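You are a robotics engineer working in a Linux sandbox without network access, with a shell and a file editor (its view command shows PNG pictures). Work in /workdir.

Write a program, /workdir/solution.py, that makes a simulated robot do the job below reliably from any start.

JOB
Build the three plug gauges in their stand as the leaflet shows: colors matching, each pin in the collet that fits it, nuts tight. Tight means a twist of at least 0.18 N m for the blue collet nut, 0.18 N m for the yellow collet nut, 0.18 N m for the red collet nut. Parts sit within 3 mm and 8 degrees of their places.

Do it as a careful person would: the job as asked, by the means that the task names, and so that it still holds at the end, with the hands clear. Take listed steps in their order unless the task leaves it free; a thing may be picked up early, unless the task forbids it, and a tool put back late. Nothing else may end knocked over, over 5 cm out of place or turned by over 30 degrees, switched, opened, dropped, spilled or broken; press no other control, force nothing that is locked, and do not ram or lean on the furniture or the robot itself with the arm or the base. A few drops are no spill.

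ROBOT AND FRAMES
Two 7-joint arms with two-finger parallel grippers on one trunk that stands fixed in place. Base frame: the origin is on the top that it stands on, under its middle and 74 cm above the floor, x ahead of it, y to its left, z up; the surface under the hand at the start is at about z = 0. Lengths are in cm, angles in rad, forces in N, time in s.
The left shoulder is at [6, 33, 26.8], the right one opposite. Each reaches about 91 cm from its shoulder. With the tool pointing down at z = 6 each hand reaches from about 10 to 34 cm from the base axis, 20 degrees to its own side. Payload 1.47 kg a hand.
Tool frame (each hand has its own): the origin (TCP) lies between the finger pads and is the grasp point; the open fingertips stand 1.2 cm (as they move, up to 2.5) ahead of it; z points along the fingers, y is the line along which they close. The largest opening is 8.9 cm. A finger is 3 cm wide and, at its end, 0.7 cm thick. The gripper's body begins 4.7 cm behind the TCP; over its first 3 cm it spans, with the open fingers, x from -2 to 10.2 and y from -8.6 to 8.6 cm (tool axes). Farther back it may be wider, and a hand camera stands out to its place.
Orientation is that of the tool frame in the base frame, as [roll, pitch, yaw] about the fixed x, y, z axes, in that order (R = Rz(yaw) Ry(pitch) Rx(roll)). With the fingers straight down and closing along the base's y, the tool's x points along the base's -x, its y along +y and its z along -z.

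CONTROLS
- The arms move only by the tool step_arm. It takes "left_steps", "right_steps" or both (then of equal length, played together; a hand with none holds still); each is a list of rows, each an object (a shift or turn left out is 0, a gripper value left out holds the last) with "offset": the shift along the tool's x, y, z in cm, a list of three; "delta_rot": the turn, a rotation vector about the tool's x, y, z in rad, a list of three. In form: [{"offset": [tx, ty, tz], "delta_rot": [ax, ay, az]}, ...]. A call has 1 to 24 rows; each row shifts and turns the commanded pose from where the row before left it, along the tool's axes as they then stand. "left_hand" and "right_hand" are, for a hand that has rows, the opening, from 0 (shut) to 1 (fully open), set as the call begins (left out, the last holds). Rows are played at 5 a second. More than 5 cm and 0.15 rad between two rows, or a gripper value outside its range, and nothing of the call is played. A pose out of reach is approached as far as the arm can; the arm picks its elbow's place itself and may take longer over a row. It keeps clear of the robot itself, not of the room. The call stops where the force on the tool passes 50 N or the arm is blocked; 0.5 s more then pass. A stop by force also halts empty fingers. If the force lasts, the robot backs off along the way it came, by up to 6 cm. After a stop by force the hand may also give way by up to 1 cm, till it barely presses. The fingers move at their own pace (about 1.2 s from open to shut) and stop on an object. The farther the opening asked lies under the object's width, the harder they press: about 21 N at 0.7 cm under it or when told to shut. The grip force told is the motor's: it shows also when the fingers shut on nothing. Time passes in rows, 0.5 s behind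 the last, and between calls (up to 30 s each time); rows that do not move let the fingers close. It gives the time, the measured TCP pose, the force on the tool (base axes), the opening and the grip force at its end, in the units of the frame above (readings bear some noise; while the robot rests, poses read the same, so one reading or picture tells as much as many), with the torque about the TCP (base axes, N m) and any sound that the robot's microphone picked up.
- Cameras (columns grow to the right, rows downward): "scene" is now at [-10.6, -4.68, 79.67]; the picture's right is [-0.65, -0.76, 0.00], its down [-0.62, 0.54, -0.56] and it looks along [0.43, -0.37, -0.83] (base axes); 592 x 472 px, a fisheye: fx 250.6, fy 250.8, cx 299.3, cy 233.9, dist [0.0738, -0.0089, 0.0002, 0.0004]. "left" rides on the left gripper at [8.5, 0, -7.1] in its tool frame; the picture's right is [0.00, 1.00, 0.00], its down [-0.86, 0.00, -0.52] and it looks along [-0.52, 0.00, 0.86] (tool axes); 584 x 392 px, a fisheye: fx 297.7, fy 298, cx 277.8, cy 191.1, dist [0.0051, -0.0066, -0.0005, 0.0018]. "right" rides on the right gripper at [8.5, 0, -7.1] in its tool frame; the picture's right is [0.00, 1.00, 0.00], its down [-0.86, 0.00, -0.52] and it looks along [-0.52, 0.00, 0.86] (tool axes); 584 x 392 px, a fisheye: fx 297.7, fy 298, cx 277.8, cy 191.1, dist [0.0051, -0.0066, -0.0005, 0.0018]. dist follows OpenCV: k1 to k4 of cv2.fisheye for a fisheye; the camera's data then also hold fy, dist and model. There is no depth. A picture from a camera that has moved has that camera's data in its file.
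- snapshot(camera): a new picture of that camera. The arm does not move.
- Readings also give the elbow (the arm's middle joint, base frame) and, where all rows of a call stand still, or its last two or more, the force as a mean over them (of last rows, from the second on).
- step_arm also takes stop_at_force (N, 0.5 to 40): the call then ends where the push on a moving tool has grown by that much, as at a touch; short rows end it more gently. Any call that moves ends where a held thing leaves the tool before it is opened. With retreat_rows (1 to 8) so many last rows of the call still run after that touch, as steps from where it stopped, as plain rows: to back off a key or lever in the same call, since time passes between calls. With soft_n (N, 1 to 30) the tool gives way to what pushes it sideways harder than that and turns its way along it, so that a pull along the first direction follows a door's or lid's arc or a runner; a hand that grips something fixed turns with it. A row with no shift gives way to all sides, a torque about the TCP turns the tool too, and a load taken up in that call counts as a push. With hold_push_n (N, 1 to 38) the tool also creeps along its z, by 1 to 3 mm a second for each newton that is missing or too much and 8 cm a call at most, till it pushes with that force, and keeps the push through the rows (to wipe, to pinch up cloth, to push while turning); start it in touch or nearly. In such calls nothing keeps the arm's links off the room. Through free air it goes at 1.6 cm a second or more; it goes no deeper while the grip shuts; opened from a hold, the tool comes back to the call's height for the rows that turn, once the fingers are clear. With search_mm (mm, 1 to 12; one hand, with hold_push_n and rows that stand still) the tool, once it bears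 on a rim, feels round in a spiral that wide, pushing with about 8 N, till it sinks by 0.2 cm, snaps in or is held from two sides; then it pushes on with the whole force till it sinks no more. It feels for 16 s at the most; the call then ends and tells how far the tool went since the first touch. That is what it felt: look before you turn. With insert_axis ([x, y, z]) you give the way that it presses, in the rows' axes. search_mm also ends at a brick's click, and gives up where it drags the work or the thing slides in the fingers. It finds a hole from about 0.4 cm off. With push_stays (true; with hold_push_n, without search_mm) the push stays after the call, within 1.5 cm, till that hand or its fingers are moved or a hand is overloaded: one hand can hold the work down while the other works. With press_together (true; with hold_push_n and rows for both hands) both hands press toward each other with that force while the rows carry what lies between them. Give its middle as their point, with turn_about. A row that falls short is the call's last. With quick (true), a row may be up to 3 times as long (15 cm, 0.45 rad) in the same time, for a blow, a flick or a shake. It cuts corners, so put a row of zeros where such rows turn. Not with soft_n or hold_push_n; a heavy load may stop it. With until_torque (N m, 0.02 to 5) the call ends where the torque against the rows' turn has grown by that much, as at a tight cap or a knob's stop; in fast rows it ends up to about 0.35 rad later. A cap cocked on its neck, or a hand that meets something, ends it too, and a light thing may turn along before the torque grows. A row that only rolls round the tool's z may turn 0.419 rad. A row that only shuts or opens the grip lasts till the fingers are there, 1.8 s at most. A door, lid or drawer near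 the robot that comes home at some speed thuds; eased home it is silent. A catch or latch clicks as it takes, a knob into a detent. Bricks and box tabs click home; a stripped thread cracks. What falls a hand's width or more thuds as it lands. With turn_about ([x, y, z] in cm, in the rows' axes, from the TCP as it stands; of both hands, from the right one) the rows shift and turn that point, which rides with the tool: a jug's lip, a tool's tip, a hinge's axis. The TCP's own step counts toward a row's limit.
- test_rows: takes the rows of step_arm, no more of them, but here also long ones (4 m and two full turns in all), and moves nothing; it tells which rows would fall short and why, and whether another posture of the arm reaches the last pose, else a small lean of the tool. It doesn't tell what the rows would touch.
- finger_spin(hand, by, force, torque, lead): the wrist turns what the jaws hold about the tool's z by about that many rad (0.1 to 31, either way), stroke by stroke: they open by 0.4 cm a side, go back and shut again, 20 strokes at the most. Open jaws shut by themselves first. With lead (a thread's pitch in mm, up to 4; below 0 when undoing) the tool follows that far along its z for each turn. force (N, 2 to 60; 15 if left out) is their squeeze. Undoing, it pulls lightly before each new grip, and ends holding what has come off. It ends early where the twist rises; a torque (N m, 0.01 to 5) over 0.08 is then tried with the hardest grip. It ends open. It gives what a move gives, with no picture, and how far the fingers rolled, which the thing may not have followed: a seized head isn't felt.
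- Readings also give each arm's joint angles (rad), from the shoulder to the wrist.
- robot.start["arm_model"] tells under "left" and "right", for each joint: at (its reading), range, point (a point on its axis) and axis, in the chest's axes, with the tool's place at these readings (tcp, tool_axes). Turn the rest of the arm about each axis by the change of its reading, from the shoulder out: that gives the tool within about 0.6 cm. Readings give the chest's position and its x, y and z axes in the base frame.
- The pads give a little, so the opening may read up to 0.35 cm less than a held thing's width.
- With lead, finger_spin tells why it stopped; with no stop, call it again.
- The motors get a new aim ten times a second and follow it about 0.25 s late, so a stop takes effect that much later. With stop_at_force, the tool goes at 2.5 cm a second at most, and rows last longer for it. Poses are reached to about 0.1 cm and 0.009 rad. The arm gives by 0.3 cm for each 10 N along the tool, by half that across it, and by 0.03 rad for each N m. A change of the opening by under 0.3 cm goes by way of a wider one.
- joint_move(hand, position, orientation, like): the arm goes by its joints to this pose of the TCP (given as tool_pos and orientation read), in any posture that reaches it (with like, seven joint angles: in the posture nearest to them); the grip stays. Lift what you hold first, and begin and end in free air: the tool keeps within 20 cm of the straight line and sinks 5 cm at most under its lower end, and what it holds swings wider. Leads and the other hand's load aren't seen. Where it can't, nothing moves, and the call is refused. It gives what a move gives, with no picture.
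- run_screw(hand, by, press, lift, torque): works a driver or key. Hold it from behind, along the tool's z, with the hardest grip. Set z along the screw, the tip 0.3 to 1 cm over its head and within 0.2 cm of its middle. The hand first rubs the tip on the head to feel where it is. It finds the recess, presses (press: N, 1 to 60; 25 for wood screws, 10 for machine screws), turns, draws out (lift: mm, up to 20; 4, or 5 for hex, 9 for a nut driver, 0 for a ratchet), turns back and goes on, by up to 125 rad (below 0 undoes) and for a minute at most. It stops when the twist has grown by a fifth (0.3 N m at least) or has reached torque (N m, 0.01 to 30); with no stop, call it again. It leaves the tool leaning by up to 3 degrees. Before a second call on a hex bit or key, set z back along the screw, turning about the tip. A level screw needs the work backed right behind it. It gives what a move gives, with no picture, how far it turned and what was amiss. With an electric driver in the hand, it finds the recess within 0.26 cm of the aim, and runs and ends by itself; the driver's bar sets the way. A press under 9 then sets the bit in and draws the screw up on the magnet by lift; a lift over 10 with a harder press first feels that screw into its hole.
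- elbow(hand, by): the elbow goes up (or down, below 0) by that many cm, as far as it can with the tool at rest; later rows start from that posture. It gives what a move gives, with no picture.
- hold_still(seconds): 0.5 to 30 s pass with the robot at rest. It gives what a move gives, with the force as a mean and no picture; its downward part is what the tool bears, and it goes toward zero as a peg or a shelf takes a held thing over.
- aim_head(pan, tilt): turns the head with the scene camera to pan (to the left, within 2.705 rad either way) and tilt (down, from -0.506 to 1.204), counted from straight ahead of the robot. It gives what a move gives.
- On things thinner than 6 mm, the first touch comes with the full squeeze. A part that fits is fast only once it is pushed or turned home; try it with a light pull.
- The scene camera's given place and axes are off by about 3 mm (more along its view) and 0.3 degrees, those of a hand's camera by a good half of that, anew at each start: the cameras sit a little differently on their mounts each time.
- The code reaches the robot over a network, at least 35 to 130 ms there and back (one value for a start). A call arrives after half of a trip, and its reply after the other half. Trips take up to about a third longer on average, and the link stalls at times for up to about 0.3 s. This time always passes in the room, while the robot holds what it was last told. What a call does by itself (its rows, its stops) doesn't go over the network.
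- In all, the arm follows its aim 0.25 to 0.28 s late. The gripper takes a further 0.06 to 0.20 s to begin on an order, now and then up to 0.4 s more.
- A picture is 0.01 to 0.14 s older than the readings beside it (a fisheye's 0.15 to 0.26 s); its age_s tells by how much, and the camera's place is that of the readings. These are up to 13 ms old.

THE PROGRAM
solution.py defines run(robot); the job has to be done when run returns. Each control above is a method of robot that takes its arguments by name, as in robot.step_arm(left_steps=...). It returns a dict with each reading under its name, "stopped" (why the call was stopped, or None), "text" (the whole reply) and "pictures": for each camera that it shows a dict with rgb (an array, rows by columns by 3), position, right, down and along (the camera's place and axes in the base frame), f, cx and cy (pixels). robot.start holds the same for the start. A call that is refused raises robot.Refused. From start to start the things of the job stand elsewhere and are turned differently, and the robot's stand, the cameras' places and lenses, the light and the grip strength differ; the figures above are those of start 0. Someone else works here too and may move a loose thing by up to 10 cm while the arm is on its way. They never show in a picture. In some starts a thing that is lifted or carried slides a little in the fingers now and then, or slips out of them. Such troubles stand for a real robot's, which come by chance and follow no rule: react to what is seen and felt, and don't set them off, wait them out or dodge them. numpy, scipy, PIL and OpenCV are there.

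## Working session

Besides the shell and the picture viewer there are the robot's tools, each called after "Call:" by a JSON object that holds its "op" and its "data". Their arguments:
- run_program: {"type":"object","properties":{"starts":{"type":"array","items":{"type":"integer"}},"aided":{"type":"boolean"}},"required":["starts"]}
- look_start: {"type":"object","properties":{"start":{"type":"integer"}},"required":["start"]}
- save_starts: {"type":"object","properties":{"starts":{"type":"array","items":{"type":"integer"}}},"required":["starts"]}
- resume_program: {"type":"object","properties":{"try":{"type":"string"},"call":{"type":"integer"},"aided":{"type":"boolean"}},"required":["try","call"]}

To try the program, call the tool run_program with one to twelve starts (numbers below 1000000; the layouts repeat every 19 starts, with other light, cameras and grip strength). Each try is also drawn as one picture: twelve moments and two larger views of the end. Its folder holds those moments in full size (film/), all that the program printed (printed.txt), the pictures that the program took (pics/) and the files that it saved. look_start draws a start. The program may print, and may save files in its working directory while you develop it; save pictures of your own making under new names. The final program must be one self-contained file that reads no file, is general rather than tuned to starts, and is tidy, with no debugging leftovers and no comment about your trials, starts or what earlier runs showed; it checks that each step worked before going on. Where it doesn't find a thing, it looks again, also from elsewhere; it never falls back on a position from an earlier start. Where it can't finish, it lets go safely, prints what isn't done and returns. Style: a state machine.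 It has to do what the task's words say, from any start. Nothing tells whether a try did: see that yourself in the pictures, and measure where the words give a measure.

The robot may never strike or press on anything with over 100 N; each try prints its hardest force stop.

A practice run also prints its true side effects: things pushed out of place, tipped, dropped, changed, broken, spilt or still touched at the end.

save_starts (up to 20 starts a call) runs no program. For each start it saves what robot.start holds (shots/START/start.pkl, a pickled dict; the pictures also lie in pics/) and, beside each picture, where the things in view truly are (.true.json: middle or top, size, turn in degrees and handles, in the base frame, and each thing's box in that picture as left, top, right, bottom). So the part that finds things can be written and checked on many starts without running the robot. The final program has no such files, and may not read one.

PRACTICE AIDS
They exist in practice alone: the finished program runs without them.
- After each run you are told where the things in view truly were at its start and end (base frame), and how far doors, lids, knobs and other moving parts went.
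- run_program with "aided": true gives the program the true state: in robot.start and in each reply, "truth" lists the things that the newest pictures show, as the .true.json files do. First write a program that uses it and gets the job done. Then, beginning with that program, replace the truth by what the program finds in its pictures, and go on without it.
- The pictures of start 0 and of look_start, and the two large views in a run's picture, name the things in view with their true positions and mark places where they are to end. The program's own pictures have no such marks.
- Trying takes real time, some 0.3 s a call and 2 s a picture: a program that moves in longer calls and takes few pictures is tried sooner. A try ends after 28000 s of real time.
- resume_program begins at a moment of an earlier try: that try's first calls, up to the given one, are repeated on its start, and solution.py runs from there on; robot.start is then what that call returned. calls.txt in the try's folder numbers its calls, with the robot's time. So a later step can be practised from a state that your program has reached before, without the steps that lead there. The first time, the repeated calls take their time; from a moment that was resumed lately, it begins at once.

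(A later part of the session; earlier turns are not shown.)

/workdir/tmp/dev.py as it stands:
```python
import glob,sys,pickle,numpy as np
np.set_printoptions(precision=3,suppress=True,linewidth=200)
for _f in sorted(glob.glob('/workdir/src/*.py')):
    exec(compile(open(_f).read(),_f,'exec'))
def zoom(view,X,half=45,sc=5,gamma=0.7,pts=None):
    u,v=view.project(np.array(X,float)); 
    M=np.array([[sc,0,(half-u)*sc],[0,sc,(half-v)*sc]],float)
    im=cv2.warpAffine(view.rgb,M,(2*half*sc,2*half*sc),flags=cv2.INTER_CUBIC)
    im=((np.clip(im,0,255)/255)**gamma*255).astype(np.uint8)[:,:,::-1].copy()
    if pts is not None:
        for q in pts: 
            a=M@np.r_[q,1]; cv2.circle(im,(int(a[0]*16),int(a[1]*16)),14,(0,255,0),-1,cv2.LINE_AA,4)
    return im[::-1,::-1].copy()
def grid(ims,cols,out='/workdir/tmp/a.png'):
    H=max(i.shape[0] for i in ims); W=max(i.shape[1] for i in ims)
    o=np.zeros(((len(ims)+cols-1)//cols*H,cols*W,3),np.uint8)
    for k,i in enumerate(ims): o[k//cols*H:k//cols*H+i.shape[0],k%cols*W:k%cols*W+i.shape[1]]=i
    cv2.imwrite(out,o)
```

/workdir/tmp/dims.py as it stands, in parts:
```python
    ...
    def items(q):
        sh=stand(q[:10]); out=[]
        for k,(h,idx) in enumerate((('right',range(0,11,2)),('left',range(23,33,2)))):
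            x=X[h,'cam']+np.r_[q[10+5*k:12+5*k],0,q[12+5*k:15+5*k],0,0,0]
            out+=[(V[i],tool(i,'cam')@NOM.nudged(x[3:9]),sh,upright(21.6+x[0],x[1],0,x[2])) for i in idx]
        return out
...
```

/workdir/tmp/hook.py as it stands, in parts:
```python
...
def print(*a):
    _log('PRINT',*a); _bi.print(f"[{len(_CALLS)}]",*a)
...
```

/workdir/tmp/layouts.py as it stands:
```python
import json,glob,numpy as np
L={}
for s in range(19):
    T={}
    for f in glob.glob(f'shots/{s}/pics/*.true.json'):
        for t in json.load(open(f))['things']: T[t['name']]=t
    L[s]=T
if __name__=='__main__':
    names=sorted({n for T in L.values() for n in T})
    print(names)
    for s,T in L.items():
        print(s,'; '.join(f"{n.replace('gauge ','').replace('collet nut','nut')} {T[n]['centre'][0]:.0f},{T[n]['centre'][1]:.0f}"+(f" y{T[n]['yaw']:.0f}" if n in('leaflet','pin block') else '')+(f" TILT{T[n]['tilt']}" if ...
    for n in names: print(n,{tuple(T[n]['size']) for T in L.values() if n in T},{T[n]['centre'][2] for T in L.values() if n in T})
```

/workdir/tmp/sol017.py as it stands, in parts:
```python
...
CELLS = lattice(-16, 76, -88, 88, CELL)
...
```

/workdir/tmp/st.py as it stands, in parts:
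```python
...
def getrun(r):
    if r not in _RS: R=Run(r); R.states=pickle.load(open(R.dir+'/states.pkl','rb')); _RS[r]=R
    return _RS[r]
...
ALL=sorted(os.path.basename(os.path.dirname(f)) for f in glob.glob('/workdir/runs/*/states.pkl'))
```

```bash
cd /workdir; sed -n 261,530p src/60_job.py; cat tmp/hook.py tmp/hook_inject.py tmp/st.py tmp/lg.sh
```

```text
                return self.make_room
            planned = part.pose
            for last in (False, True):
                self.locate()
                if part.doubtful:
                    part.setbacks += 1
                    return self.choose
                pick, things = part.pose @ self.hold, self.bench.obstacles(without=[part])
                free = clearance(things, densely([pick, self.arm.pose]), hand_boxes(self.arm.opening), -1.0) > 0.05
                if not free or part.apart(planned, part.pose) > 0.8 or planned.angle_to(part.pose) > 0.15:
                    break
                if last:
                    return self.grasp
                self.arm.move([self.over_top(2.0)], stride=2.5)
        raise Trouble("it does not stay in one place")

    def grasp(self):
        arm, bench, part = self.arm, self.bench, self.part
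        pick = part.pose @ self.hold
        arm.settle(self.over_top(0.7), 0.12)
        if arm.play(arm.rows([pick], 0.5), stop_at_force=6):
            if arm.pose.p[2] > pick.p[2] + 0.3:
                raise Trouble("the fingers meet something on the way down")
            pick = pick.at_height(arm.pose.p[2] + 0.05)
        arm.settle(pick)
        arm.grip(0.0)
        offset = arm.pose.local(part.pose.p) - self.hold.inverse().p
        self.hold = self.hold @ Pose(-offset * [1, 0, 1])
        if not self.fits_fingers(0.11 if bench.in_block(part) else 0.33):
            if bench.in_block(part) and arm.opening < 0.4:
                del bench.holes[part.colour]
                part.pose = None
            raise Trouble(f"the fingers shut on {arm.opening:.2f} cm")
        part.held, part.leads = True, [part.pose.p]
        arm.move([pick.shifted(z=LIFT)], stride=0.5)
        if bench.in_block(part):
            del bench.holes[part.colour]
        return self.carry

    def fits_fingers(self, tolerance=0.33):
        """Whether the opening is the part's width; a handle may have rolled from its corners to its flats."""
        holds = [self.hold] + [upright(0, 0, 0, np.pi / 6) @ self.hold] * bool(self.part.sides)
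        self.hold = min(holds, key=lambda hold: abs(self.arm.opening - self.part.width(hold)))
        return abs(self.arm.opening - self.part.width(self.hold)) < tolerance

    def measure_hold(self):
        """Sees how the part sits between the fingers; returns the picture."""
        part, picture = self.part, self.arm.look()
        if not self.fits_fingers():
            raise Trouble("it has slipped in the fingers")
        view, pads = self.bench.screened(picture, [part]), Pose([0, 0, fingertips(self.arm.opening) - 0.5])
        inside = pads.inverse() @ self.hold.inverse()

        def held(x):
            return pads.nudged([x[0], x[1], x[2], 0, x[3], 0]) @ inside

        def arrange(x):
            return [(view, view.pose, part.shape, view.tool @ held(x))]

        fit = Fit(arrange, [0.1, 0.05, 0.1, 0.02], (3, 2, 2))
        if fit.support < 0.7:
            down = -view.tool.R[2]
            slid = best_fit(arrange, [0.15 + abs(down[0]), 0.05, 0.15 + abs(down[2]), 0.08],
                            [[*down * slide, 0] for slide in np.arange(0.2, 2.1, 0.3)])
            fit = slid if slid.support > fit.support + 0.1 else fit
        if fit.support < 0.3:
            raise Trouble("it does not sit in the fingers as it should")
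        self.hold, part.pose = held(fit.x).inverse(), view.tool @ held(fit.x)
        return picture

    # ---- states: placing it

    def tool_at(self, z):
        """The tool's pose that puts the held part's foot at this height over its target."""
        return self.target.at_height(z) @ self.hold

    def foot(self):
        return (self.arm.pose @ self.hold.inverse()).p[2]

    def carry(self):
        part = self.part
        self.measure_hold()
        for _, target in [] if part in self.hemmed else seatings(self.bench, self.arm, part, self.hold)[:6]:
            self.target = target
            if self.travel(self.arm, self.tool_at(part.mouth + 1.5), then=[target @ self.hold]):
                return self.insert
        return self.set_down

    def aim(self, view):
        """Sets the target on what the part goes into, as the hand sees that."""
        bench = self.bench
        shapes = [(bench.screened(view, [part]), part.shape, part.pose)
                  for part in bench.gauge(self.part.colour) if part.seated]
        shapes.append((bench.screened(view, []), STAND, bench.stand))
        fit = Fit(lambda x: [(view, view.pose, shape, pose.shifted(*x)) for view, shape, pose in shapes],
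                  [0.1, 0.1], (4, 3, 2))
        if fit.support < 0.4:
            raise Trouble("its place does not look as it should")
        self.target = Pose(bench.socket(self.part.colour).shifted(*fit.x).p, self.target.R)

    def insert(self):
        """Lowers the part into its gauge as far as the fingers let it, feeling for the way in if it bears on a rim."""
        arm, part = self.arm, self.part
        arm.settle(self.tool_at(part.mouth + 1.5), 0.15)
        self.aim(self.measure_hold())
        depth = deepest(self.bench, part, self.hold)
        if depth is None:
            return self.set_down
        arm.settle(self.tool_at(part.mouth + 0.4), 0.05)
        down, home = (-arm.pose.R[2]).tolist(), depth == part.seat
        for attempt in range(3):
            if attempt:
                arm.play([STILL] * 3, hold_push_n=6, search_mm=1 + 2 * attempt, insert_axis=down)
            if self.foot() > depth + 0.15:
                arm.shift([0, 0, depth - 0.4 * home - self.foot()], stride=0.25, stop_at_force=4)
            if self.foot() < depth + 0.25:
                break
        if home:
            arm.play([STILL] * 4, hold_push_n=7, insert_axis=down)
        if not self.fits_fingers():
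            raise Trouble("it has slipped in the fingers")
        if self.foot() > depth + 0.3:
            raise Trouble(f"it stays {self.foot() - depth:.1f} cm too high")
        self.let_go(self.target.at_height(depth))
        return self.confirm if home else self.press

    def let_go(self, pose):
        """Opens the fingers from a part that has this pose, and rises clear of it."""
        arm, part = self.arm, self.part
        arm.grip(min(arm.opening + SLACK, MAX_OPENING))
        part.held, part.pose, self.hold = False, pose, pose.inverse() @ arm.pose
        arm.move([self.over_top(0.5)], stride=1.0)
        arm.move([arm.pose.shifted(z=3)], stride=2.0)

    def confirm(self):
        part = self.part
        z = self.bench.in_gauge(part, [self.arm.look()])
        if z is None or z > part.seat + 0.4 and part.name == "nut":
            raise Trouble("it is not seen in its place")
        if z > part.seat + 0.4:
            return self.press
        part.seated, part.tried = True, []
        return self.choose

    def press(self):
        """Pushes a part that stands in its gauge home with the shut fingertips, and feels that it is there."""
        part = self.part
        tool = self.stand_over(part.seat + part.height + fingertips(0.0), 0.0)
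        arm, above = self.arm, part.mouth - part.seat
        arm.grip(0.0)
        arm.settle(tool.shifted(z=above), 0.12)
        if arm.shift([0, 0, -above - 0.5], stride=0.25, stop_at_force=4):
            arm.play([STILL] * 4, hold_push_n=7)
        above = arm.pose.p[2] - tool.p[2]
        arm.move([arm.pose.shifted(z=4)], stride=1.0)
        if abs(above) > 0.3:
            raise Trouble(f"its top is {above:+.1f} cm from where it should be")
        part.seated, part.pose = True, self.bench.socket(part.colour, part.seat)
        return self.choose

    def set_down(self):
        """Puts the held part on an open place from which it can be taken straight to its gauge."""
        bench, part = self.bench, self.part
        obstacles, plain = bench.obstacles(without=[part]), [style for style in STYLES if style[2:] == (0, SLACK)]
        targets = []
        for target in set_downs(bench, self.arm, part, self.hold):
            if len(targets) < 12 and all(part.apart(target, other) > part.height / 2 for other in targets):
                targets.append(target)

        def promising(target):
            pose = part.resting(target.R, target.apply(part.middle) * [1, 1, 0])
            way = next(ways(bench, self.arms, part, pose, obstacles, styles=plain), None)
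            return way is not None and bool(way.targets)

        for target in itertools.chain(filter(promising, targets), targets):
            if self.travel(self.arm, (target @ self.hold).shifted(z=LIFT), then=[target @ self.hold]):
                break
        else:
            raise Trouble("there is no place to put it down")
        self.arm.shift([0, 0, -LIFT - 0.1], stride=0.3, stop_at_force=3)
        self.let_go(target)
        if part in self.hemmed:
            self.hemmed.remove(part)
        part.doubtful, part.leads = True, [target.p]
        part.setbacks += 1
        return self.choose

    def tighten(self):
        bench, part = self.bench, self.part
        width = np.ptp(part.corners[:, 1])
        tool = self.stand_over(part.pose.p[2] + part.pinch - 1 + fingertips(width), width + SLACK, stroke=2.1)
        arm = self.arm
        arm.settle(tool.shifted(z=2.5), 0.12)
        arm.move([tool], stride=0.5, stop_at_force=6)
        arm.settle(tool)
        if part.tried:
            self.link("finger_spin", hand=arm.name, by=-1.5, force=30, lead=-10 * PITCH)
        turned, stopped = 0.0, None
        while turned < 32 and not stopped:
            reply = self.link("finger_spin", hand=arm.name, by=4 * np.pi, force=15, torque=TWIST, lead=10 * PITCH)
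            turned, stopped = turned + max(reply["fingers rolled"], 1.0), reply["stopped"]
        arm.move([arm.pose.shifted(z=2.5)], stride=1.0, opening=width + SLACK)
        arm.move([arm.pose.shifted(z=4)], stride=2.0)
        z = bench.in_gauge(part, [arm.look()])
        if z is None:
            part.seated = False
            raise Trouble("it is not seen in its place")
        part.pose = part.pose.at_height(z)
        if "torque asked" not in (stopped or "") or z > NUT_HOME + 0.25:
            raise Trouble("it has not come tight")
        self.tight.add(part)
        return self.choose

    # ---- states: setbacks and the end

    def recover(self):
        """Tries again with a part that is still held; else gets clear and looks everything over."""
        arm, part = self.arm, self.part
        if part:
            part.setbacks += 1
            part.doubtful = not part.seated and not self.bench.in_block(part)
        if self.laden and arm.opening < 0.4:
            part.held = False
            part.leads.insert(0, arm.pose.p * [1, 1, 0])
            if not self.bench.in_block(part):
                part.pose, part.doubtful = None, True
        elif part and arm:
            part.tried.append(arm.pose)
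        if self.laden and part.setbacks < PATIENCE:
            self.bench.holes.pop(part.colour if part.name == "pin" else None, None)
            arm.shift([0, 0, LIFT], stride=1.0)
            return self.carry if part.setbacks % 3 else self.set_down
        self.withdraw()
        return self.survey

    def withdraw(self):
        """Lowers whatever is held till it rests, opens the fingers and lifts the hand."""
        arm = self.arm
        if self.laden:
            arm.shift([0, 0, -self.part.floor(arm.pose @ self.hold.inverse())], stride=0.5, stop_at_force=4)
            self.part.held, self.part.pose = False, None
        if arm:
            if 0.4 < arm.opening and arm.reading("finger_force") > 3:
                arm.grip(min(arm.opening + SLACK, MAX_OPENING))
            arm.shift([0, 0, np.clip(22 - arm.pose.p[2], 0.1, 12)], stride=1.5)

    def finish(self):
        with contextlib.suppress(Trouble):
            self.withdraw()
        for arm in self.arms:
            with contextlib.suppress(Trouble):
                self.park(arm)

    def report(self):
        undone = [f"the {part} is not in its place" for part in self.bench.parts if not part.seated]
        undone += [f"the {part} is not tight" for part in self.bench.parts
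                   if part.name == "nut" and part.seated and part not in self.tight]
        print("Not done: " + "; ".join(undone) if undone else "All three gauges are built and their nuts are tight.")


def run(robot):
    Job(robot).run()


# ---- DEV HOOK
import sys as _sys, pickle as _pickle, traceback as _tb, builtins as _bi
np.set_printoptions(precision=2,suppress=True,linewidth=200)
_LOG=[]; _CALLS=[]; _J=[None]; _TRUTH={}
def _log(*a): _LOG.append(f"[{len(_CALLS)}] "+' '.join(str(x) for x in a))
def print(*a):
    _log('PRINT',*a); _bi.print(f"[{len(_CALLS)}]",*a)
def _tname(p): return {'blue':'thin','yellow':'medium','red':'thick'}[p.colour]+' gauge pin' if p.name=='pin' else {'handle':'%s gauge handle','collet':'%s collet','nut':'%s collet nut'}[p.name]%p.colour
_STATES={}
def _pp(p): return None if p is None else (p.p.copy(),p.R.copy())
def _dump(j):
    b=j.bench; f=_sys._getframe(2); stack=[]
    while f: stack.append(f.f_code.co_name); f=f.f_back
    return dict(stand=_pp(b.stand),block=_pp(b.block),leaflet=_pp(b.leaflet),sockets=dict(b.sockets),holes=dict(b.holes),clutter=b.clutter,top=b.top,
        parts=[(_pp(p.pose),p.seated,p.held,p.doubtful) for p in b.parts],part=j.part and str(j.part),hold=_pp(j.hold),mounts={a.name:_pp(a.mount) for a in j.arms},
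        stack=[n for n in stack if hasattr(Job,n)],readings={k:v for k,v in j.link.readings.items() if k not in('pictures','text','truth')})
_lc=Link.__call__
def _call(self,control,**k):
    try: r=_lc(self,control,**k)
    except Trouble as t:
        _CALLS.append((control,k,str(t))); raise
    _CALLS.append((control,k,dict(r,pictures={n:{a:b for a,b in p.items() if a!='rgb'} for n,p in (r.get('pictures') or {}).items()})))
    j=_J[0]
    if r.get('sound') or 'thud' in r['text'] or 'heard' in r['text']: _log('   SOUND',[l for l in r['text'].split('\n') if 'thud' in l or 'sound' in l or 'heard' in l])
    if control=='snapshot':
        _STATES[len(_CALLS)]=_dump(j)
        T={t['name']:t for t in r.get('truth') or []}
        for n,t in T.items():
            o=_TRUTH.get(n)
            if o and np.linalg.norm(np.subtract(o['centre'],t['centre']))>.25 and not (j.part and n==_tname(j.part) and j.part.held): _log('   MOVED',n,o['centre'],t['centre'],t['yaw'],t['tilt'])
            _TRUTH[n]=t
        if j.part and _tname(j.part) in T:
            t=T[_tname(j.part)]; s=''
            if j.part.held:
                P=j.arm.pose@j.hold.inverse(); s=f"heldoff {j.arm.pose.R.T@(np.array(t['centre'])-P.apply([0,0,j.part.height/2+.03]))}"
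            _log('   true',t['centre'],t['yaw'],'tilt',t['tilt'],s)
    elif control!='test_rows' and j and j.arm:
        n=j.arm.name; o={a:b for a,b in k.items() if not a.endswith('_steps') and a!='insert_axis'}
        extra={a:b for a,b in r.items() if not a.startswith(('left','right','chest','head','text','truth','pictures','stop','t'))}
        if o or r['stopped'] or extra: _log('  ',control,o,r.get(n+'_tool_pos'),'F',r.get(n+'_ft_force'),'o',r.get(n+'_opening'),r.get(n+'_finger_force'),(r['stopped'] or '')[:150],extra or '')
    elif control=='test_rows' and 'every row is in reach' not in r['text']: _log('   test',r['text'][:130])
    return r
Link.__call__=_call
_fi=Fit.__init__
def _fit(self,*a,**k):
    _fi(self,*a,**k); f=_sys._getframe(1)
    while f.f_code.co_name in('fit_on_table','fit_part','<listcomp>','<genexpr>'): f=f.f_back
    if f.f_code.co_name not in('fit_block','find_stand','best_fit','refine','identify','rated'): _log('   fit',f.f_code.co_name,self.x,f'sup {self.support:.2f} seen {self.seen:.2f}')
Fit.__init__=_fit
_bf=best_fit
def best_fit(*a,**k):
    f=_bf(*a,**k); _log('   best',_sys._getframe(1).f_code.co_name,f.x,f'sup {f.support:.2f}'); return f
import time as _time
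def _desc(part):
    p=part.pose
    return 'None' if p is None else f"{p.apply(part.middle)} yaw {np.degrees(p.yaw if standing(p) else heading(p)):.0f} tilt {np.degrees(np.arccos(np.clip(p.R[2,2],-1,1))):.0f}"
def _wrapb(name):
    f=getattr(Bench,name)
    def g(self,*a,**k):
        r=f(self,*a,**k)
        part=[x for x in a if isinstance(x,Part)]
        if name=='find_parts': _log('   find_parts doubtful',[str(p) for p in self.parts if p.doubtful])
        else: _log('  ',name,r,_desc(part[0]) if part else '')
        return r
    setattr(Bench,name,g)
for _n in 'refine identify in_gauge find_parts find_block'.split(): _wrapb(_n)
def _state(name):
    f=getattr(Job,name)
    def g(self,*a,**k):
        _J[0]=self; t0=_time.process_time()
        if name not in('locate','plan','measure_hold','look_around'): _log(name.upper(),self.part or '',self.arm.name if self.arm else '',f"t={self.link.readings['t']}")
        if name in _INJECT: _INJECT[name](self)
        r=f(self,*a,**k)
        if name=='calibrate': _log('   hemmed',[str(p) for p in self.hemmed],self.bench.holes)
        if name=='measure_hold': _log('   hold',self.hold.p,f'lean {self.hold.lean:.3f}')
        if name=='plan':
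            r_=self.part.pose@self.hold; _log('   plan',self.arm.name,r_.p,f'yaw {r_.yaw:.2f} lean {r_.lean:.2f} hold {self.hold.p} {self.hold.lean:.2f} cpu {_time.process_time()-t0:.1f}')
        return r
    g.__name__=name; setattr(Job,name,g)
_INJECT={}
for _n in 'survey calibrate examine approach locate plan grasp carry insert confirm press tighten recover finish set_down measure_hold look_around'.split():
    if hasattr(Job,_n): _state(_n)
def run(robot):
    try: Job(robot).run()
    except Exception: print(_tb.format_exc()[-900:])
    else: print('t',_J[0].link.readings['t'],'cpu',round(_time.process_time()))
    finally:
        _pickle.dump(_STATES,open('states.pkl','wb'))
        open('log.txt','w').write('\n'.join(_LOG)+'\n')
        _pickle.dump((dict(robot.start,pictures={n:{a:b for a,b in p.items() if a!='rgb'} for n,p in robot.start['pictures'].items()}),_CALLS),open('calls.pkl','wb'))


# ---- DEV: own drops, to practise the recovery
_rng=[None]; _todo=[None]
_move=Arm.move
def _mv(self,goals,stride=4.0,rest=0,**o):
    j=_J[0]; f=_sys._getframe(2).f_code.co_name if _sys._getframe(1).f_code.co_name=='travel' else ''
    if _rng[0] is None:
        _rng[0]=np.random.default_rng(int(abs(np.sum(j.link.robot.start['pictures']['scene']['position']))*1000))
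        _todo[0]=[f"{_rng[0].choice(list(BORES))} {n}" for n in _KINDS]
    if f=='carry' and str(j.part) in _todo[0] and j.part not in j.hemmed:
        _todo[0].remove(str(j.part)); rows=self.rows(goals,stride); k=int(_rng[0].uniform(*_SHARE)*len(rows))
        if k: self.play(rows[:k])
        _log('DROP',j.part,k,'of',len(rows),(self.pose@j.hold.inverse()).p); _bi.print('DROP',j.part,(self.pose@j.hold.inverse()).p)
        self.play(rows[k:k+3]+[STILL]*3,opening=self.opening+1.5); self.shift([0,0,9],stride=3); self.grip(0.0)
        raise Trouble('dropped on purpose')
    return _move(self,goals,stride,rest,**o)
Arm.move=_mv
_KINDS=['handle','collet','pin','nut']; _SHARE=(0.1,1.0)
exec(open('/workdir/tmp/rl.py').read().split("if __name__")[0])
def tname(p): return {'blue':'thin','yellow':'medium','red':'thick'}[p.colour]+' gauge pin' if p.name=='pin' else {'handle':'%s gauge handle','collet':'%s collet','nut':'%s collet nut'}[p.name]%p.colour
_RS={}
def getrun(r):
    if r not in _RS: R=Run(r); R.states=pickle.load(open(R.dir+'/states.pkl','rb')); _RS[r]=R
    return _RS[r]
def PP(a): return None if a is None else Pose(*a)
def bench_at(r,i):
    S=getrun(r).states[i]; b=Bench([np.array([6.,33]),np.array([6.,-33])])
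    for k in('stand','block','leaflet'): setattr(b,k,PP(S[k]))
    for k in('sockets','holes','clutter','top'): setattr(b,k,copy.copy(S[k]))
    for p,(q,s,h,d) in zip(b.parts,S['parts']): p.pose,p.seated,p.held,p.doubtful=PP(q),s,h,d
    return b,next((p for p in b.parts if str(p)==S['part']),None)
def view_at(r,i):
    R=getrun(r); S=R.states[i]; n=R.calls[i-1][1]['camera']; rd=S['readings']; pic=R.reply(i)['pictures'][n]
    if n=='scene': return View(pic)
    tool=Pose(rd[n+'_tool_pos'],Rotation.from_euler('xyz',rd[n+'_orientation']).as_matrix())
    v=View(pic,tool@PP(S['mounts'][n])); v.tool=tool; v.opening=rd[n+'_opening']
    fingers = hand_boxes(rd[n+'_opening'])[:9] + [-0.1, 0.1, -0.03, 0.03, -0.1, 0.1]
    v.blockers=[(v.tool,[box(*l) for l in fingers])]
    return v
def truth_at(r,i): return {t['name']:t for t in getrun(r).calls[i-1][2].get('truth') or []}
def shots(r,*names): return [i for i,S in getrun(r).states.items() if any(n in S['stack'] for n in names)]
def arms_at(r,i):
    R=getrun(r); link=Link(Fake(R)); arms=[Arm(link,n) for n in('left','right')]; link.readings=R.states[i]['readings']
    for a in arms: a.mount=PP(R.states[i]['mounts'][a.name])
    return arms
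ALL=sorted(os.path.basename(os.path.dirname(f)) for f in glob.glob('/workdir/runs/*/states.pkl'))
#!/bin/sh
# lg.sh RUN from to
f=$(ls -d /workdir/runs/*$1 | tail -1)/log.txt
awk -v a=$2 -v b=$3 '{n=substr($1,2)+0; if(n>=a&&n<=b) print}' $f | sed -e "s/'position.*'like[^}]*//" -e 's/\([0-9]\.[0-9][0-9][0-9]\)[0-9]*/\1/g' -e 's/; the commanded.*//' -e 's/hand would fall short//' -e 's/the force on the tool changed by as much as was asked/TOUCH/' | grep -v "fit rated\|find_parts\|aim_head\|hold_still\|joint_move\|_hand.: 1.0\|find_block\|step_arm {} .*stops so" | cut -c1-${W:-170}
```

```bash
cd /workdir; cat tmp/rl.py | head -60; cat tmp/t34.py tmp/t36.py tmp/t35.py; cat > tmp/t40.py <<'E'
exec(open('/workdir/tmp/st.py').read())
for r in ALL:
    R=getrun(r); ks=sorted(R.states)
    out=[]
    for k in ks:
        top=R.states[k]['top']
        if top is None: continue
        c=CELLS[top]
        e=tuple(round(float(c[np.abs(c[:,1]-y)<1][:,0].max()),0) if np.any(np.abs(c[:,1]-y)<1) else None for y in (-60,-30,0,30,60))+(round(c[:,0].min()),round(c[:,1].min()),round(c[:,1].max()))
        if e not in out: out.append(e)
    print(r,out[:4])
E
python3 tmp/t40.py
```

```text
exec(open('/workdir/tmp/dev.py').read())
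import os
def rundir(r): return sorted(glob.glob(f'/workdir/runs/*{r}' if '_' in r else f'/workdir/runs/*_start{r}'))[-1]
def bgr(a): return np.clip(a,0,255).astype(np.uint8)[:,:,::-1].copy()
class Run:
    def __init__(s,r):
        s.dir=rundir(r); s.start,s.calls=pickle.load(open(s.dir+'/calls.pkl','rb'))
        files=sorted((f for f in glob.glob(s.dir+'/pics/*.png') if not os.path.basename(f).startswith('000')),key=lambda f:int(os.path.basename(f).split('_')[0]))
        s.files=dict(zip([i+1 for i,c in enumerate(s.calls) if c[0]=='snapshot'],files))
        for n,p in s.start['pictures'].items(): p['rgb']=cv2.imread(f'{s.dir}/pics/000_{n}.png')[:,:,::-1]
    def reply(s,i):
        c,k,r=s.calls[i-1]
        if c=='snapshot': r=dict(r,pictures={k['camera']:dict(r['pictures'][k['camera']],rgb=cv2.imread(s.files[i])[:,:,::-1])})
        return r
class End(BaseException): pass
class Fake:
    class Refused(Exception): pass
    def __init__(s,run,until=10**9): s.run,s.start,s.i,s.until=run,run.start,0,until
    def __getattr__(s,name):
        def f(**k):
            if s.i>=min(s.until,len(s.run.calls)): raise End('until')
            s.i+=1
            if s.run.calls[s.i-1][0]!=name: raise End(f'diverged at {s.i}: {name} vs {s.run.calls[s.i-1][0]}')
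            r=s.run.reply(s.i)
            if isinstance(r,str): raise s.Refused(r)
            return r
        return f
def replay(r,until):
    job=Job(Fake(Run(r),until))
    try: job.run()
    except End as e: print('END',e)
    return job
if __name__=='__main__':
    R=Run(sys.argv[1]); sc=float(os.environ.get('SC',1)); ims=[]
    for a in sys.argv[2:]:
        im=cv2.imread(R.files[int(a)]); im=((im/255)**.8*255).astype(np.uint8); im=cv2.resize(im,None,fx=sc,fy=sc,interpolation=cv2.INTER_CUBIC); cv2.putText(im,a,(5,20),0,.7,(0,255,0),2); ims.append(im)
    grid(ims,min(len(ims),int(3/sc+.3)))
exec(open('/workdir/tmp/st.py').read())
ims=[]
for r,name in (('018_start63','blue collet'),('018_start60','blue collet'),('018_start64','blue collet')):
    R=getrun(r); bad=[i+1 for i,c in enumerate(R.calls) if not isinstance(c[2],str) and '50 N' in (c[2].get('stopped') or '')][0]
    I=[i for i in R.states if i<bad][-5:]
    b,_=bench_at(r,I[-1]); p=[q for q in b.parts if str(q)==name][0]
    S=[Sight(view_at(r,i)) for i in I]; b.map_table(S)
    t=[truth_at(r,i).get(tname(p)) for i in I]; t=[x for x in t if x][0]
    print(r,bad,I,'found',p.pose.apply(p.middle),p.pose.R[:,2],'true',t['centre'],'leaflet',b.leaflet.p,np.degrees(b.leaflet.yaw),len(b.clutter))
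    print('   at',R.calls[bad-1][2]['right_tool_pos'],R.calls[bad-1][2]['left_tool_pos'],R.calls[bad-1][2]['right_elbow'])
    U=b.unexplained(S,[])
    print('   scores',[np.round(rate([u],p,p.pose,around(.3))[:2],2) for u in U])
    for s in S[2:]: ims.append(zoom(s.view,p.pose.apply(p.middle),60,2,pts=[s.view.project(p.pose.apply(p.middle))]))
    for s in S[3:]: ims.append(zoom(s.view,t['centre'],60,2,pts=[s.view.project(np.array(t['centre']))]))
grid(ims,5)
import pickle,numpy as np,collections
np.set_printoptions(precision=2,suppress=True,linewidth=200)
D=pickle.load(open('/workdir/tmp/hold0.pkl','rb'))+pickle.load(open('/workdir/tmp/hold1.pkl','rb'))
print('natural',[(d[0][-2:],d[1],d[2],round(-d[4][2],2)) for d in D if d[3]==0 and np.linalg.norm(d[4])>.3])
for thr,mar in ((.7,.1),(2,.1),(2,.06),(2,.03)):
    res=collections.defaultdict(list)
    for r,i,p,fake,off,F in D:
        f=F[0]; g=max(F[1:],key=lambda a:a[0])
        if f[0]<thr and g[0]>f[0]+mar: f=g
        res[p.split()[1],fake>0].append(np.linalg.norm(f[2]))
    print(thr,mar,{k:(len(v),int(np.sum(np.array(v)>.3))) for k,v in sorted(res.items())})
n=0
for r,i,p,fake,off,F in D:
    f=F[0]; g=max(F[1:],key=lambda a:a[0]); c=g if g[0]>f[0]+.06 else f
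    if np.linalg.norm(c[2])>.3 and n<25: n+=1; print(r,i,p,round(fake,1),off,[(round(a[0],2),round(float(a[2][2]),1)) for a in F])
exec(open('/workdir/tmp/st.py').read())
rng=np.random.default_rng(0); out=[]
runs=ALL[int(sys.argv[1])::2]
for r in runs:
    for i in shots(r,'measure_hold'):
        b,part=bench_at(r,i); t=truth_at(r,i).get(tname(part)); pic=view_at(r,i)
        if not t or pic.opening<.4: continue
        hold=PP(getrun(r).states[i]['hold']); P=pic.tool@hold.inverse()
        off=np.array(t['centre'])-P.apply([0,0,part.height/2+.03])
        view=b.screened(pic,[part]); pads=Pose([0,0,fingertips(pic.opening)-.5]); down=-view.tool.R[2]
        for fake in (0,rng.uniform(.3,1.5)):
            inside=pads.inverse()@Pose(-down*fake)@hold.inverse()
            held=lambda x: pads.nudged([x[0],x[1],x[2],0,x[3],0])@inside
            arrange=lambda x:[(view,view.pose,part.shape,view.tool@held(x))]
            fits=[Fit(arrange,[.1,.05,.1,.02],(3,2,2))]+[Fit(arrange,[0.15+abs(down[0]),.05,.15+abs(down[2]),.08],(4,3,2,2),[*down*s,0]) for s in np.arange(.2,2.1,.3)]
            out.append((r,i,str(part),fake,off,[(f.support,f.seen,np.array(t['centre'])-(view.tool@held(f.x)).apply([0,0,part.height/2+.03]),f.x) for f in fits]))
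pickle.dump(out,open(f'/workdir/tmp/hold{sys.argv[1]}.pkl','wb'))
016_start47 [(68.0, 68.0, 68.0, 68.0, 68.0, -11, -66, 64)]
017_start38 [(73.0, 73.0, 73.0, 73.0, None, -6, -88, 40)]
017_start39 [(63.0, 63.0, 63.0, 63.0, 63.0, -16, -65, 64), (64.0, 64.0, 64.0, 63.0, 63.0, -16, -65, 64), (64.0, 64.0, 64.0, 63.0, 63.0, -16, -65, 65), (63.0, 63.0, 63.0, 63.0, 63.0, -16, -65, 65)]
017_start46 [(68.0, 68.0, 68.0, 68.0, None, -11, -74, 54)]
017_start49 [(75.0, 75.0, 75.0, 75.0, 75.0, -6, -60, 71), (74.0, 75.0, 75.0, 75.0, 75.0, -6, -60, 71)]
017_start52 [(None, 64.0, 64.0, 64.0, 64.0, -16, -54, 75), (None, 64.0, 64.0, 64.0, 64.0, -16, -55, 75)]
017_start54 [(74.0, 74.0, 74.0, 73.0, None, -6, -88, 40)]
018_start59 [(74.0, 73.0, 73.0, 73.0, None, -6, -80, 50), (74.0, 74.0, 73.0, 73.0, None, -6, -80, 50), (73.0, 73.0, 73.0, 73.0, None, -6, -80, 50), (74.0, 74.0, 74.0, 74.0, None, -6, -80, 50)]
018_start60 [(68.0, 68.0, 68.0, 68.0, 68.0, -11, -70, 60), (68.0, 68.0, 68.0, 68.0, 68.0, -12, -70, 60), (68.0, 68.0, 68.0, 68.0, 68.0, -11, -69, 60)]
018_start61 [(74.0, 74.0, 74.0, 74.0, 74.0, -7, -61, 70), (74.0, 74.0, 74.0, 74.0, 74.0, -6, -60, 70)]
018_start62 [(74.0, 74.0, 74.0, 74.0, None, -6, -80, 50)]
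018_start63 [(69.0, 69.0, 69.0, 69.0, 68.0, -11, -70, 60), (69.0, 69.0, 69.0, 68.0, 68.0, -12, -70, 60), (69.0, 69.0, 69.0, 69.0, 68.0, -12, -70, 60), (69.0, 69.0, 69.0, 68.0, 68.0, -11, -70, 60)]
018_start64 [(74.0, 74.0, 74.0, 73.0, 73.0, -6, -70, 60)]
018_start67 [(74.0, 74.0, 74.0, 74.0, 74.0, -6, -70, 60)]
018_start69 [(75.0, 74.0, 74.0, 74.0, 74.0, -6, -70, 59), (75.0, 75.0, 74.0, 74.0, 73.0, -6, -70, 60), (75.0, 74.0, 74.0, 74.0, 73.0, -6, -70, 60), (74.0, 74.0, 74.0, 74.0, 73.0, -6, -70, 60)]
```

```bash
cd /workdir; grep -h "force on the tool\|passed\|blocked" runs/018_start6[34]/log.txt | grep -v "as much as was asked" | cut -c1-260 | head -20; python3 - <<'E'
exec(open('/workdir/tmp/layouts.py').read())
import numpy as np
for k,v in L.items():
    try:
        xs=[t['centre'][0] for t in v.values() if isinstance(t,dict)]
    except Exception as e:
        print(type(v), str(v)[:300]); break
    print(k, {n:np.round(t['centre'],0).tolist() for n,t in v.items() if t['centre'][0]>45})
E
```

```text
[280]    step_arm {'right_hand': 0.6741573033707865} [62.71, -33.14, 17.84] F [-2.5, -0.4, -0.5] o 5.98 0.1 stopped in row 8 (right hand): the force on the tool passed its limit at 50 N (the readings are from after the stop); the commanded pose is now the me {
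[280] PRINT examine (blue collet): the right arm did not get there (stopped in row 8 (right hand): the force on the tool passed its limit at 50 N (the readings are from after the stop); the commanded pose is now the measured one)
[342]    step_arm {'right_hand': 0.6741573033707865} [62.32, -34.38, 18.59] F [-5.6, -1.2, -0.2] o 6.21 0.0 stopped in row 2 (right hand): the force on the tool passed its limit at 50 N (the readings are from after the stop); the commanded pose is now the me {
[342] PRINT examine (blue collet): the right arm did not get there (stopped in row 2 (right hand): the force on the tool passed its limit at 50 N (the readings are from after the stop); the commanded pose is now the measured one)
[404]    step_arm {'right_hand': 0.6741573033707865} [62.6, -34.1, 18.49] F [-0.9, -0.5, 0.6] o 5.73 0.5 stopped in row 2 (right hand): the force on the tool passed its limit at 57 N (the readings are from after the stop); the commanded pose is now the me {'st
[404] PRINT examine (blue collet): the right arm did not get there (stopped in row 2 (right hand): the force on the tool passed its limit at 57 N (the readings are from after the stop); the commanded pose is now the measured one)
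[466]    step_arm {'right_hand': 0.6741573033707865} [62.45, -34.75, 18.48] F [0.1, 1.0, 0.1] o 5.97 0.1 stopped in row 2 (right hand): the force on the tool passed its limit at 50 N (the readings are from after the stop); the commanded pose is now the me {'st
[466] PRINT examine (blue collet): the right arm did not get there (stopped in row 2 (right hand): the force on the tool passed its limit at 50 N (the readings are from after the stop); the commanded pose is now the measured one)
[528]    step_arm {'right_hand': 0.6741573033707865} [62.51, -34.53, 18.65] F [-2.3, 0.0, 1.3] o 5.94 0.0 stopped in row 2 (right hand): the force on the tool passed its limit at 50 N (the readings are from after the stop); the commanded pose is now the me {'s
[528] PRINT examine (blue collet): the right arm did not get there (stopped in row 2 (right hand): the force on the tool passed its limit at 50 N (the readings are from after the stop); the commanded pose is now the measured one)
[590]    step_arm {'right_hand': 0.6741573033707865} [62.42, -34.29, 18.51] F [-2.5, 0.6, 1.3] o 5.97 0.1 stopped in row 2 (right hand): the force on the tool passed its limit at 50 N (the readings are from after the stop); the commanded pose is now the me {'s
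[590] PRINT examine (blue collet): the right arm did not get there (stopped in row 2 (right hand): the force on the tool passed its limit at 50 N (the readings are from after the stop); the commanded pose is now the measured one)
[652]    step_arm {'right_hand': 0.6741573033707865} [62.38, -34.47, 18.5] F [-5.3, -1.0, 1.3] o 6.18 0.0 stopped in row 2 (right hand): the force on the tool passed its limit at 50 N (the readings are from after the stop); the commanded pose is now the me {'s
[652] PRINT examine (blue collet): the right arm did not get there (stopped in row 2 (right hand): the force on the tool passed its limit at 50 N (the readings are from after the stop); the commanded pose is now the measured one)
[714]    step_arm {'right_hand': 0.6741573033707865} [62.77, -33.88, 18.47] F [-0.5, -1.1, 0.6] o 5.57 1.0 stopped in row 3 (right hand): the force on the tool passed its limit at 61 N (the readings are from after the stop); the commanded pose is now the me {'
[714] PRINT examine (blue collet): the right arm did not get there (stopped in row 3 (right hand): the force on the tool passed its limit at 61 N (the readings are from after the stop); the commanded pose is now the measured one)
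[776]    step_arm {'right_hand': 0.6741573033707865} [62.9, -34.1, 18.35] F [-1.5, 0.5, -2.7] o 5.65 0.1 stopped in row 2 (right hand): the force on the tool passed its limit at 84 N (the readings are from after the stop); the commanded pose is now the me {'st
[776] PRINT examine (blue collet): the right arm did not get there (stopped in row 2 (right hand): the force on the tool passed its limit at 84 N (the readings are from after the stop); the commanded pose is now the measured one)
[277]    step_arm {'right_hand': 0.6741573033707865} [67.66, -32.87, 17.24] F [-0.7, -0.1, -0.4] o 5.97 0.0 stopped in row 8 (right hand): the force on the tool passed its limit at 50 N (the readings are from after the stop); the commanded pose is now the me {
[277] PRINT examine (blue collet): the right arm did not get there (stopped in row 8 (right hand): the force on the tool passed its limit at 50 N (the readings are from after the stop); the commanded pose is now the measured one)
['blue collet', 'blue collet nut', 'blue gauge handle', 'calculator', 'leaflet', 'medium gauge pin', 'mug', 'pin block', 'red collet', 'red collet nut', 'red gauge handle', 'thick gauge pin', 'thin gauge pin', 'yellow collet', 'yellow collet nut', 'yellow gauge handle']
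0 blue collet 34,-16; blue nut 35,-41; blue handle 38,-26; leaflet 59,-29 y-93; medium pin 37,-50; mug 62,20; pin block 39,-54 y-70; red collet 38,-18; red nut 35,-35; red handle 15,-22; thick pin 39,-54; thin pin 40,-58; yellow collet 27,4; yellow nut 8,-46; yellow handle 32,21
1 blue collet 1,18; blue nut 10,-1; blue handle 10,11; leaflet 46,6 y-91; medium pin 26,-23; pin block 25,-27 y-97; red collet 26,18; red nut 17,-30; red handle 1,10; thick pin 25,-27; thin pin 25,-32; yellow collet 21,-1; yellow nut 29,-8; yellow handle 17,-20
2 blue collet 31,18; blue nut 20,-10; blue handle 49,20; leaflet 57,-20 y-78; medium pin 31,-41; mug 62,30; pin block 32,-45 y-79; red collet 32,-12; red nut 39,-22; red handle 25,14; thick pin 32,-45; thin pin 32,-50; yellow collet 40,4; yellow nut 20,-35; yellow handle 14,3
3 blue collet 29,5; blue nut 34,6; blue handle 34,18; leaflet 55,-12 y-88; medium pin 33,-22; mug 58,40; pin block 30,-25 y-125; red collet 27,33; red nut 30,-11; red handle 2,8; thick pin 30,-25; thin pin 28,-29; yellow collet 36,27; yellow nut 1,-16; yellow handle 31,-1
4 blue collet 45,5; blue nut 14,-4; blue handle 35,-1; calculator 62,-37; leaflet 61,6 y-91; medium pin 32,-23; pin block 34,-27 y-59; red collet 46,24; red nut 13,-25; red handle 46,10; thick pin 34,-27; thin pin 37,-30; yellow collet 25,24; yellow nut 11,-14; yellow handle 12,3
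5 blue collet 35,-25; blue nut 18,-17; blue handle 27,3; calculator 62,-57; leaflet 56,-23 y-92; medium pin 29,-39; mug 62,30; pin block 30,-44 y-83; red collet 38,-19; red nut 34,-14; red handle 20,20; thick pin 30,-44; thin pin 30,-48; yellow collet 28,22; yellow nut 32,-32; yellow handle 21,-1
6 blue collet 36,-10; blue nut 28,-51; blue handle 35,-6; calculator 56,-47; leaflet 54,-2 y-86; medium pin 28,-32; pin block 28,-37 y-86; red collet 32,7; red nut 40,-31; red handle 40,6; thick pin 28,-37; thin pin 29,-41; yellow collet 29,26; yellow nut 38,-24; yellow handle 29,-8
7 blue collet 20,4; blue nut 32,-25; blue handle 20,26; leaflet 60,2 y-90; medium pin 42,-14; mug 62,40; pin block 42,-19 y-79; red collet 44,5; red nut 42,-6; red handle 28,26; thick pin 42,-19; thin pin 43,-23; yellow collet 36,13; yellow nut 13,-7; yellow handle 16,-0
8 blue collet 24,16; blue nut 37,-11; blue handle 30,1; leaflet 54,-14 y-87; medium pin 34,-31; mug 58,35; pin block 32,-35 y-115; red collet 31,-11; red nut 17,-39; red handle 10,15; thick pin 32,-35; thin pin 31,-39; yellow collet 22,10; yellow nut 33,-19; yellow handle 32,8
9 blue collet 20,19; blue nut 39,-37; blue handle 32,17; calculator 56,-42; leaflet 54,-6 y-89; medium pin 26,-27; mug 58,45; pin block 26,-32 y-96; red collet 31,10; red nut 16,-21; red handle 22,27; thick pin 26,-32; thin pin 26,-36; yellow collet 6,22; yellow nut 38,-15; yellow handle 40,-4
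10 blue collet 35,6; blue nut 40,-24; blue handle 30,24; leaflet 60,1 y-91; medium pin 33,-26; mug 62,40; pin block 31,-30 y-115; red collet 38,26; red nut 26,-48; red handle 29,14; thick pin 31,-30; thin pin 29,-34; yellow collet 14,18; yellow nut 36,-13; yellow handle 15,13
11 blue collet 44,19; blue nut 35,-36; blue handle 35,44; leaflet 60,14 y-85; medium pin 29,-16; mug 62,50; pin block 28,-20 y-101; red collet 13,43; red nut 36,11; red handle 15,13; thick pin 28,-20; thin pin 27,-25; yellow collet 13,8; yellow nut 34,-5; yellow handle 38,4
12 blue collet 15,16; blue nut 36,-41; blue handle 22,32; leaflet 60,6 y-88; medium pin 42,-16; mug 62,40; pin block 40,-20 y-119; red collet 32,10; red nut 25,-35; red handle 38,-0; thick pin 40,-20; thin pin 38,-24; yellow collet 28,27; yellow nut 37,-6; yellow handle 39,10
13 blue collet 14,26; blue nut 39,9; blue handle 36,1; leaflet 60,4 y-85; medium pin 36,-21; mug 62,50; pin block 34,-25 y-108; red collet 45,16; red nut 17,-24; red handle 32,34; thick pin 34,-25; thin pin 33,-29; yellow collet 41,33; yellow nut 7,-10; yellow handle 43,42
14 blue collet 19,37; blue nut 22,10; blue handle 27,17; leaflet 49,6 y-90; medium pin 25,-16; mug 52,55; red collet 22,51; red nut 15,-24; red handle 34,18; thick pin 26,-21; thin pin 26,-25; yellow collet 37,33; yellow nut 28,7; yellow handle 9,10
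15 blue collet 21,7; blue nut 43,-8; blue handle 14,20; leaflet 58,11 y-89; medium pin 26,-24; mug 62,45; pin block 25,-28 y-111; red collet 45,3; red nut 47,-26; red handle 19,17; thick pin 25,-28; thin pin 23,-32; yellow collet 20,24; yellow nut 55,-22; yellow handle 33,24
16 blue collet 10,9; blue nut 27,-43; blue handle 5,-8; leaflet 58,-24 y-83; medium pin 35,-45; mug 62,20; pin block 36,-49 y-78; red collet 37,1; red nut 25,-66; red handle 28,1; thick pin 36,-49; thin pin 37,-53; yellow collet 42,-21; yellow nut 42,-63; yellow handle 38,-28
17 blue collet 41,-10; blue nut 36,-18; blue handle 12,12; calculator 62,-57; leaflet 60,-11 y-92; medium pin 29,-36; mug 62,30; pin block 32,-40 y-53; red collet 28,5; red nut 40,-3; red handle 12,-5; thick pin 32,-40; thin pin 34,-44; yellow collet 18,8; yellow nut 16,-15; yellow handle 39,3
18 blue collet 45,2; blue nut 20,-29; blue handle 35,-1; calculator 62,-37; leaflet 60,2 y-96; medium pin 40,-16; pin block 40,-21 y-88; red collet 39,33; red nut 38,-8; red handle 32,33; thick pin 40,-21; thin pin 40,-25; yellow collet 20,33; yellow nut 32,-12; yellow handle 44,35
blue collet {(2.1, 2.1, 2.9)} {1.5}
blue collet nut {(3.2, 3.2, 2.3)} {1.2}
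blue gauge handle {(2.4, 2.8, 8.2)} {4.1}
calculator {(10.0, 14.5, 2.0)} {1.0}
leaflet {(42.0, 19.3, 26.5)} {13.3}
medium gauge pin {(1.0, 1.0, 6.4)} {3.7}
mug {(11.6, 7.8, 9.5)} {4.8}
pin block {(14.4, 5.0, 2.6)} {1.3}
red collet {(2.1, 2.1, 2.9)} {1.5}
red collet nut {(3.2, 3.2, 2.3)} {1.2}
red gauge handle {(2.4, 2.8, 8.2)} {4.1}
thick gauge pin {(1.2, 1.2, 6.4)} {3.7}
thin gauge pin {(0.8, 0.8, 6.4)} {3.7}
yellow collet {(2.1, 2.1, 2.9)} {1.5}
yellow collet nut {(3.2, 3.2, 2.3)} {1.2}
yellow gauge handle {(2.4, 2.8, 8.2)} {4.1}
0 {'leaflet': [59.0, -29.0, 13.0], 'mug': [62.0, 20.0, 5.0]}
1 {'leaflet': [46.0, 6.0, 13.0]}
2 {'blue gauge handle': [49.0, 20.0, 4.0], 'leaflet': [57.0, -20.0, 13.0], 'mug': [62.0, 30.0, 5.0]}
3 {'leaflet': [55.0, -12.0, 13.0], 'mug': [58.0, 40.0, 5.0]}
4 {'red gauge handle': [46.0, 10.0, 4.0], 'red collet': [46.0, 24.0, 2.0], 'leaflet': [61.0, 6.0, 13.0], 'calculator': [62.0, -37.0, 1.0]}
5 {'leaflet': [56.0, -23.0, 13.0], 'mug': [62.0, 30.0, 5.0], 'calculator': [62.0, -57.0, 1.0]}
6 {'leaflet': [54.0, -2.0, 13.0], 'calculator': [56.0, -47.0, 1.0]}
7 {'mug': [62.0, 40.0, 5.0], 'leaflet': [60.0, 2.0, 13.0]}
8 {'leaflet': [54.0, -14.0, 13.0], 'mug': [58.0, 35.0, 5.0]}
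9 {'leaflet': [54.0, -6.0, 13.0], 'mug': [58.0, 45.0, 5.0], 'calculator': [56.0, -42.0, 1.0]}
10 {'leaflet': [60.0, 1.0, 13.0], 'mug': [62.0, 40.0, 5.0]}
11 {'leaflet': [60.0, 14.0, 13.0], 'mug': [62.0, 50.0, 5.0]}
12 {'leaflet': [60.0, 6.0, 13.0], 'mug': [62.0, 40.0, 5.0]}
13 {'red collet': [45.0, 16.0, 2.0], 'leaflet': [60.0, 4.0, 13.0], 'mug': [62.0, 50.0, 5.0]}
14 {'leaflet': [49.0, 6.0, 13.0], 'mug': [52.0, 55.0, 5.0]}
15 {'yellow collet nut': [55.0, -22.0, 1.0], 'red collet nut': [47.0, -26.0, 1.0], 'leaflet': [58.0, 11.0, 13.0], 'mug': [62.0, 45.0, 5.0]}
16 {'leaflet': [58.0, -24.0, 13.0], 'mug': [62.0, 20.0, 5.0]}
17 {'leaflet': [60.0, -11.0, 13.0], 'calculator': [62.0, -57.0, 1.0], 'mug': [62.0, 30.0, 5.0]}
18 {'leaflet': [60.0, 2.0, 13.0], 'calculator': [62.0, -37.0, 1.0]}
```

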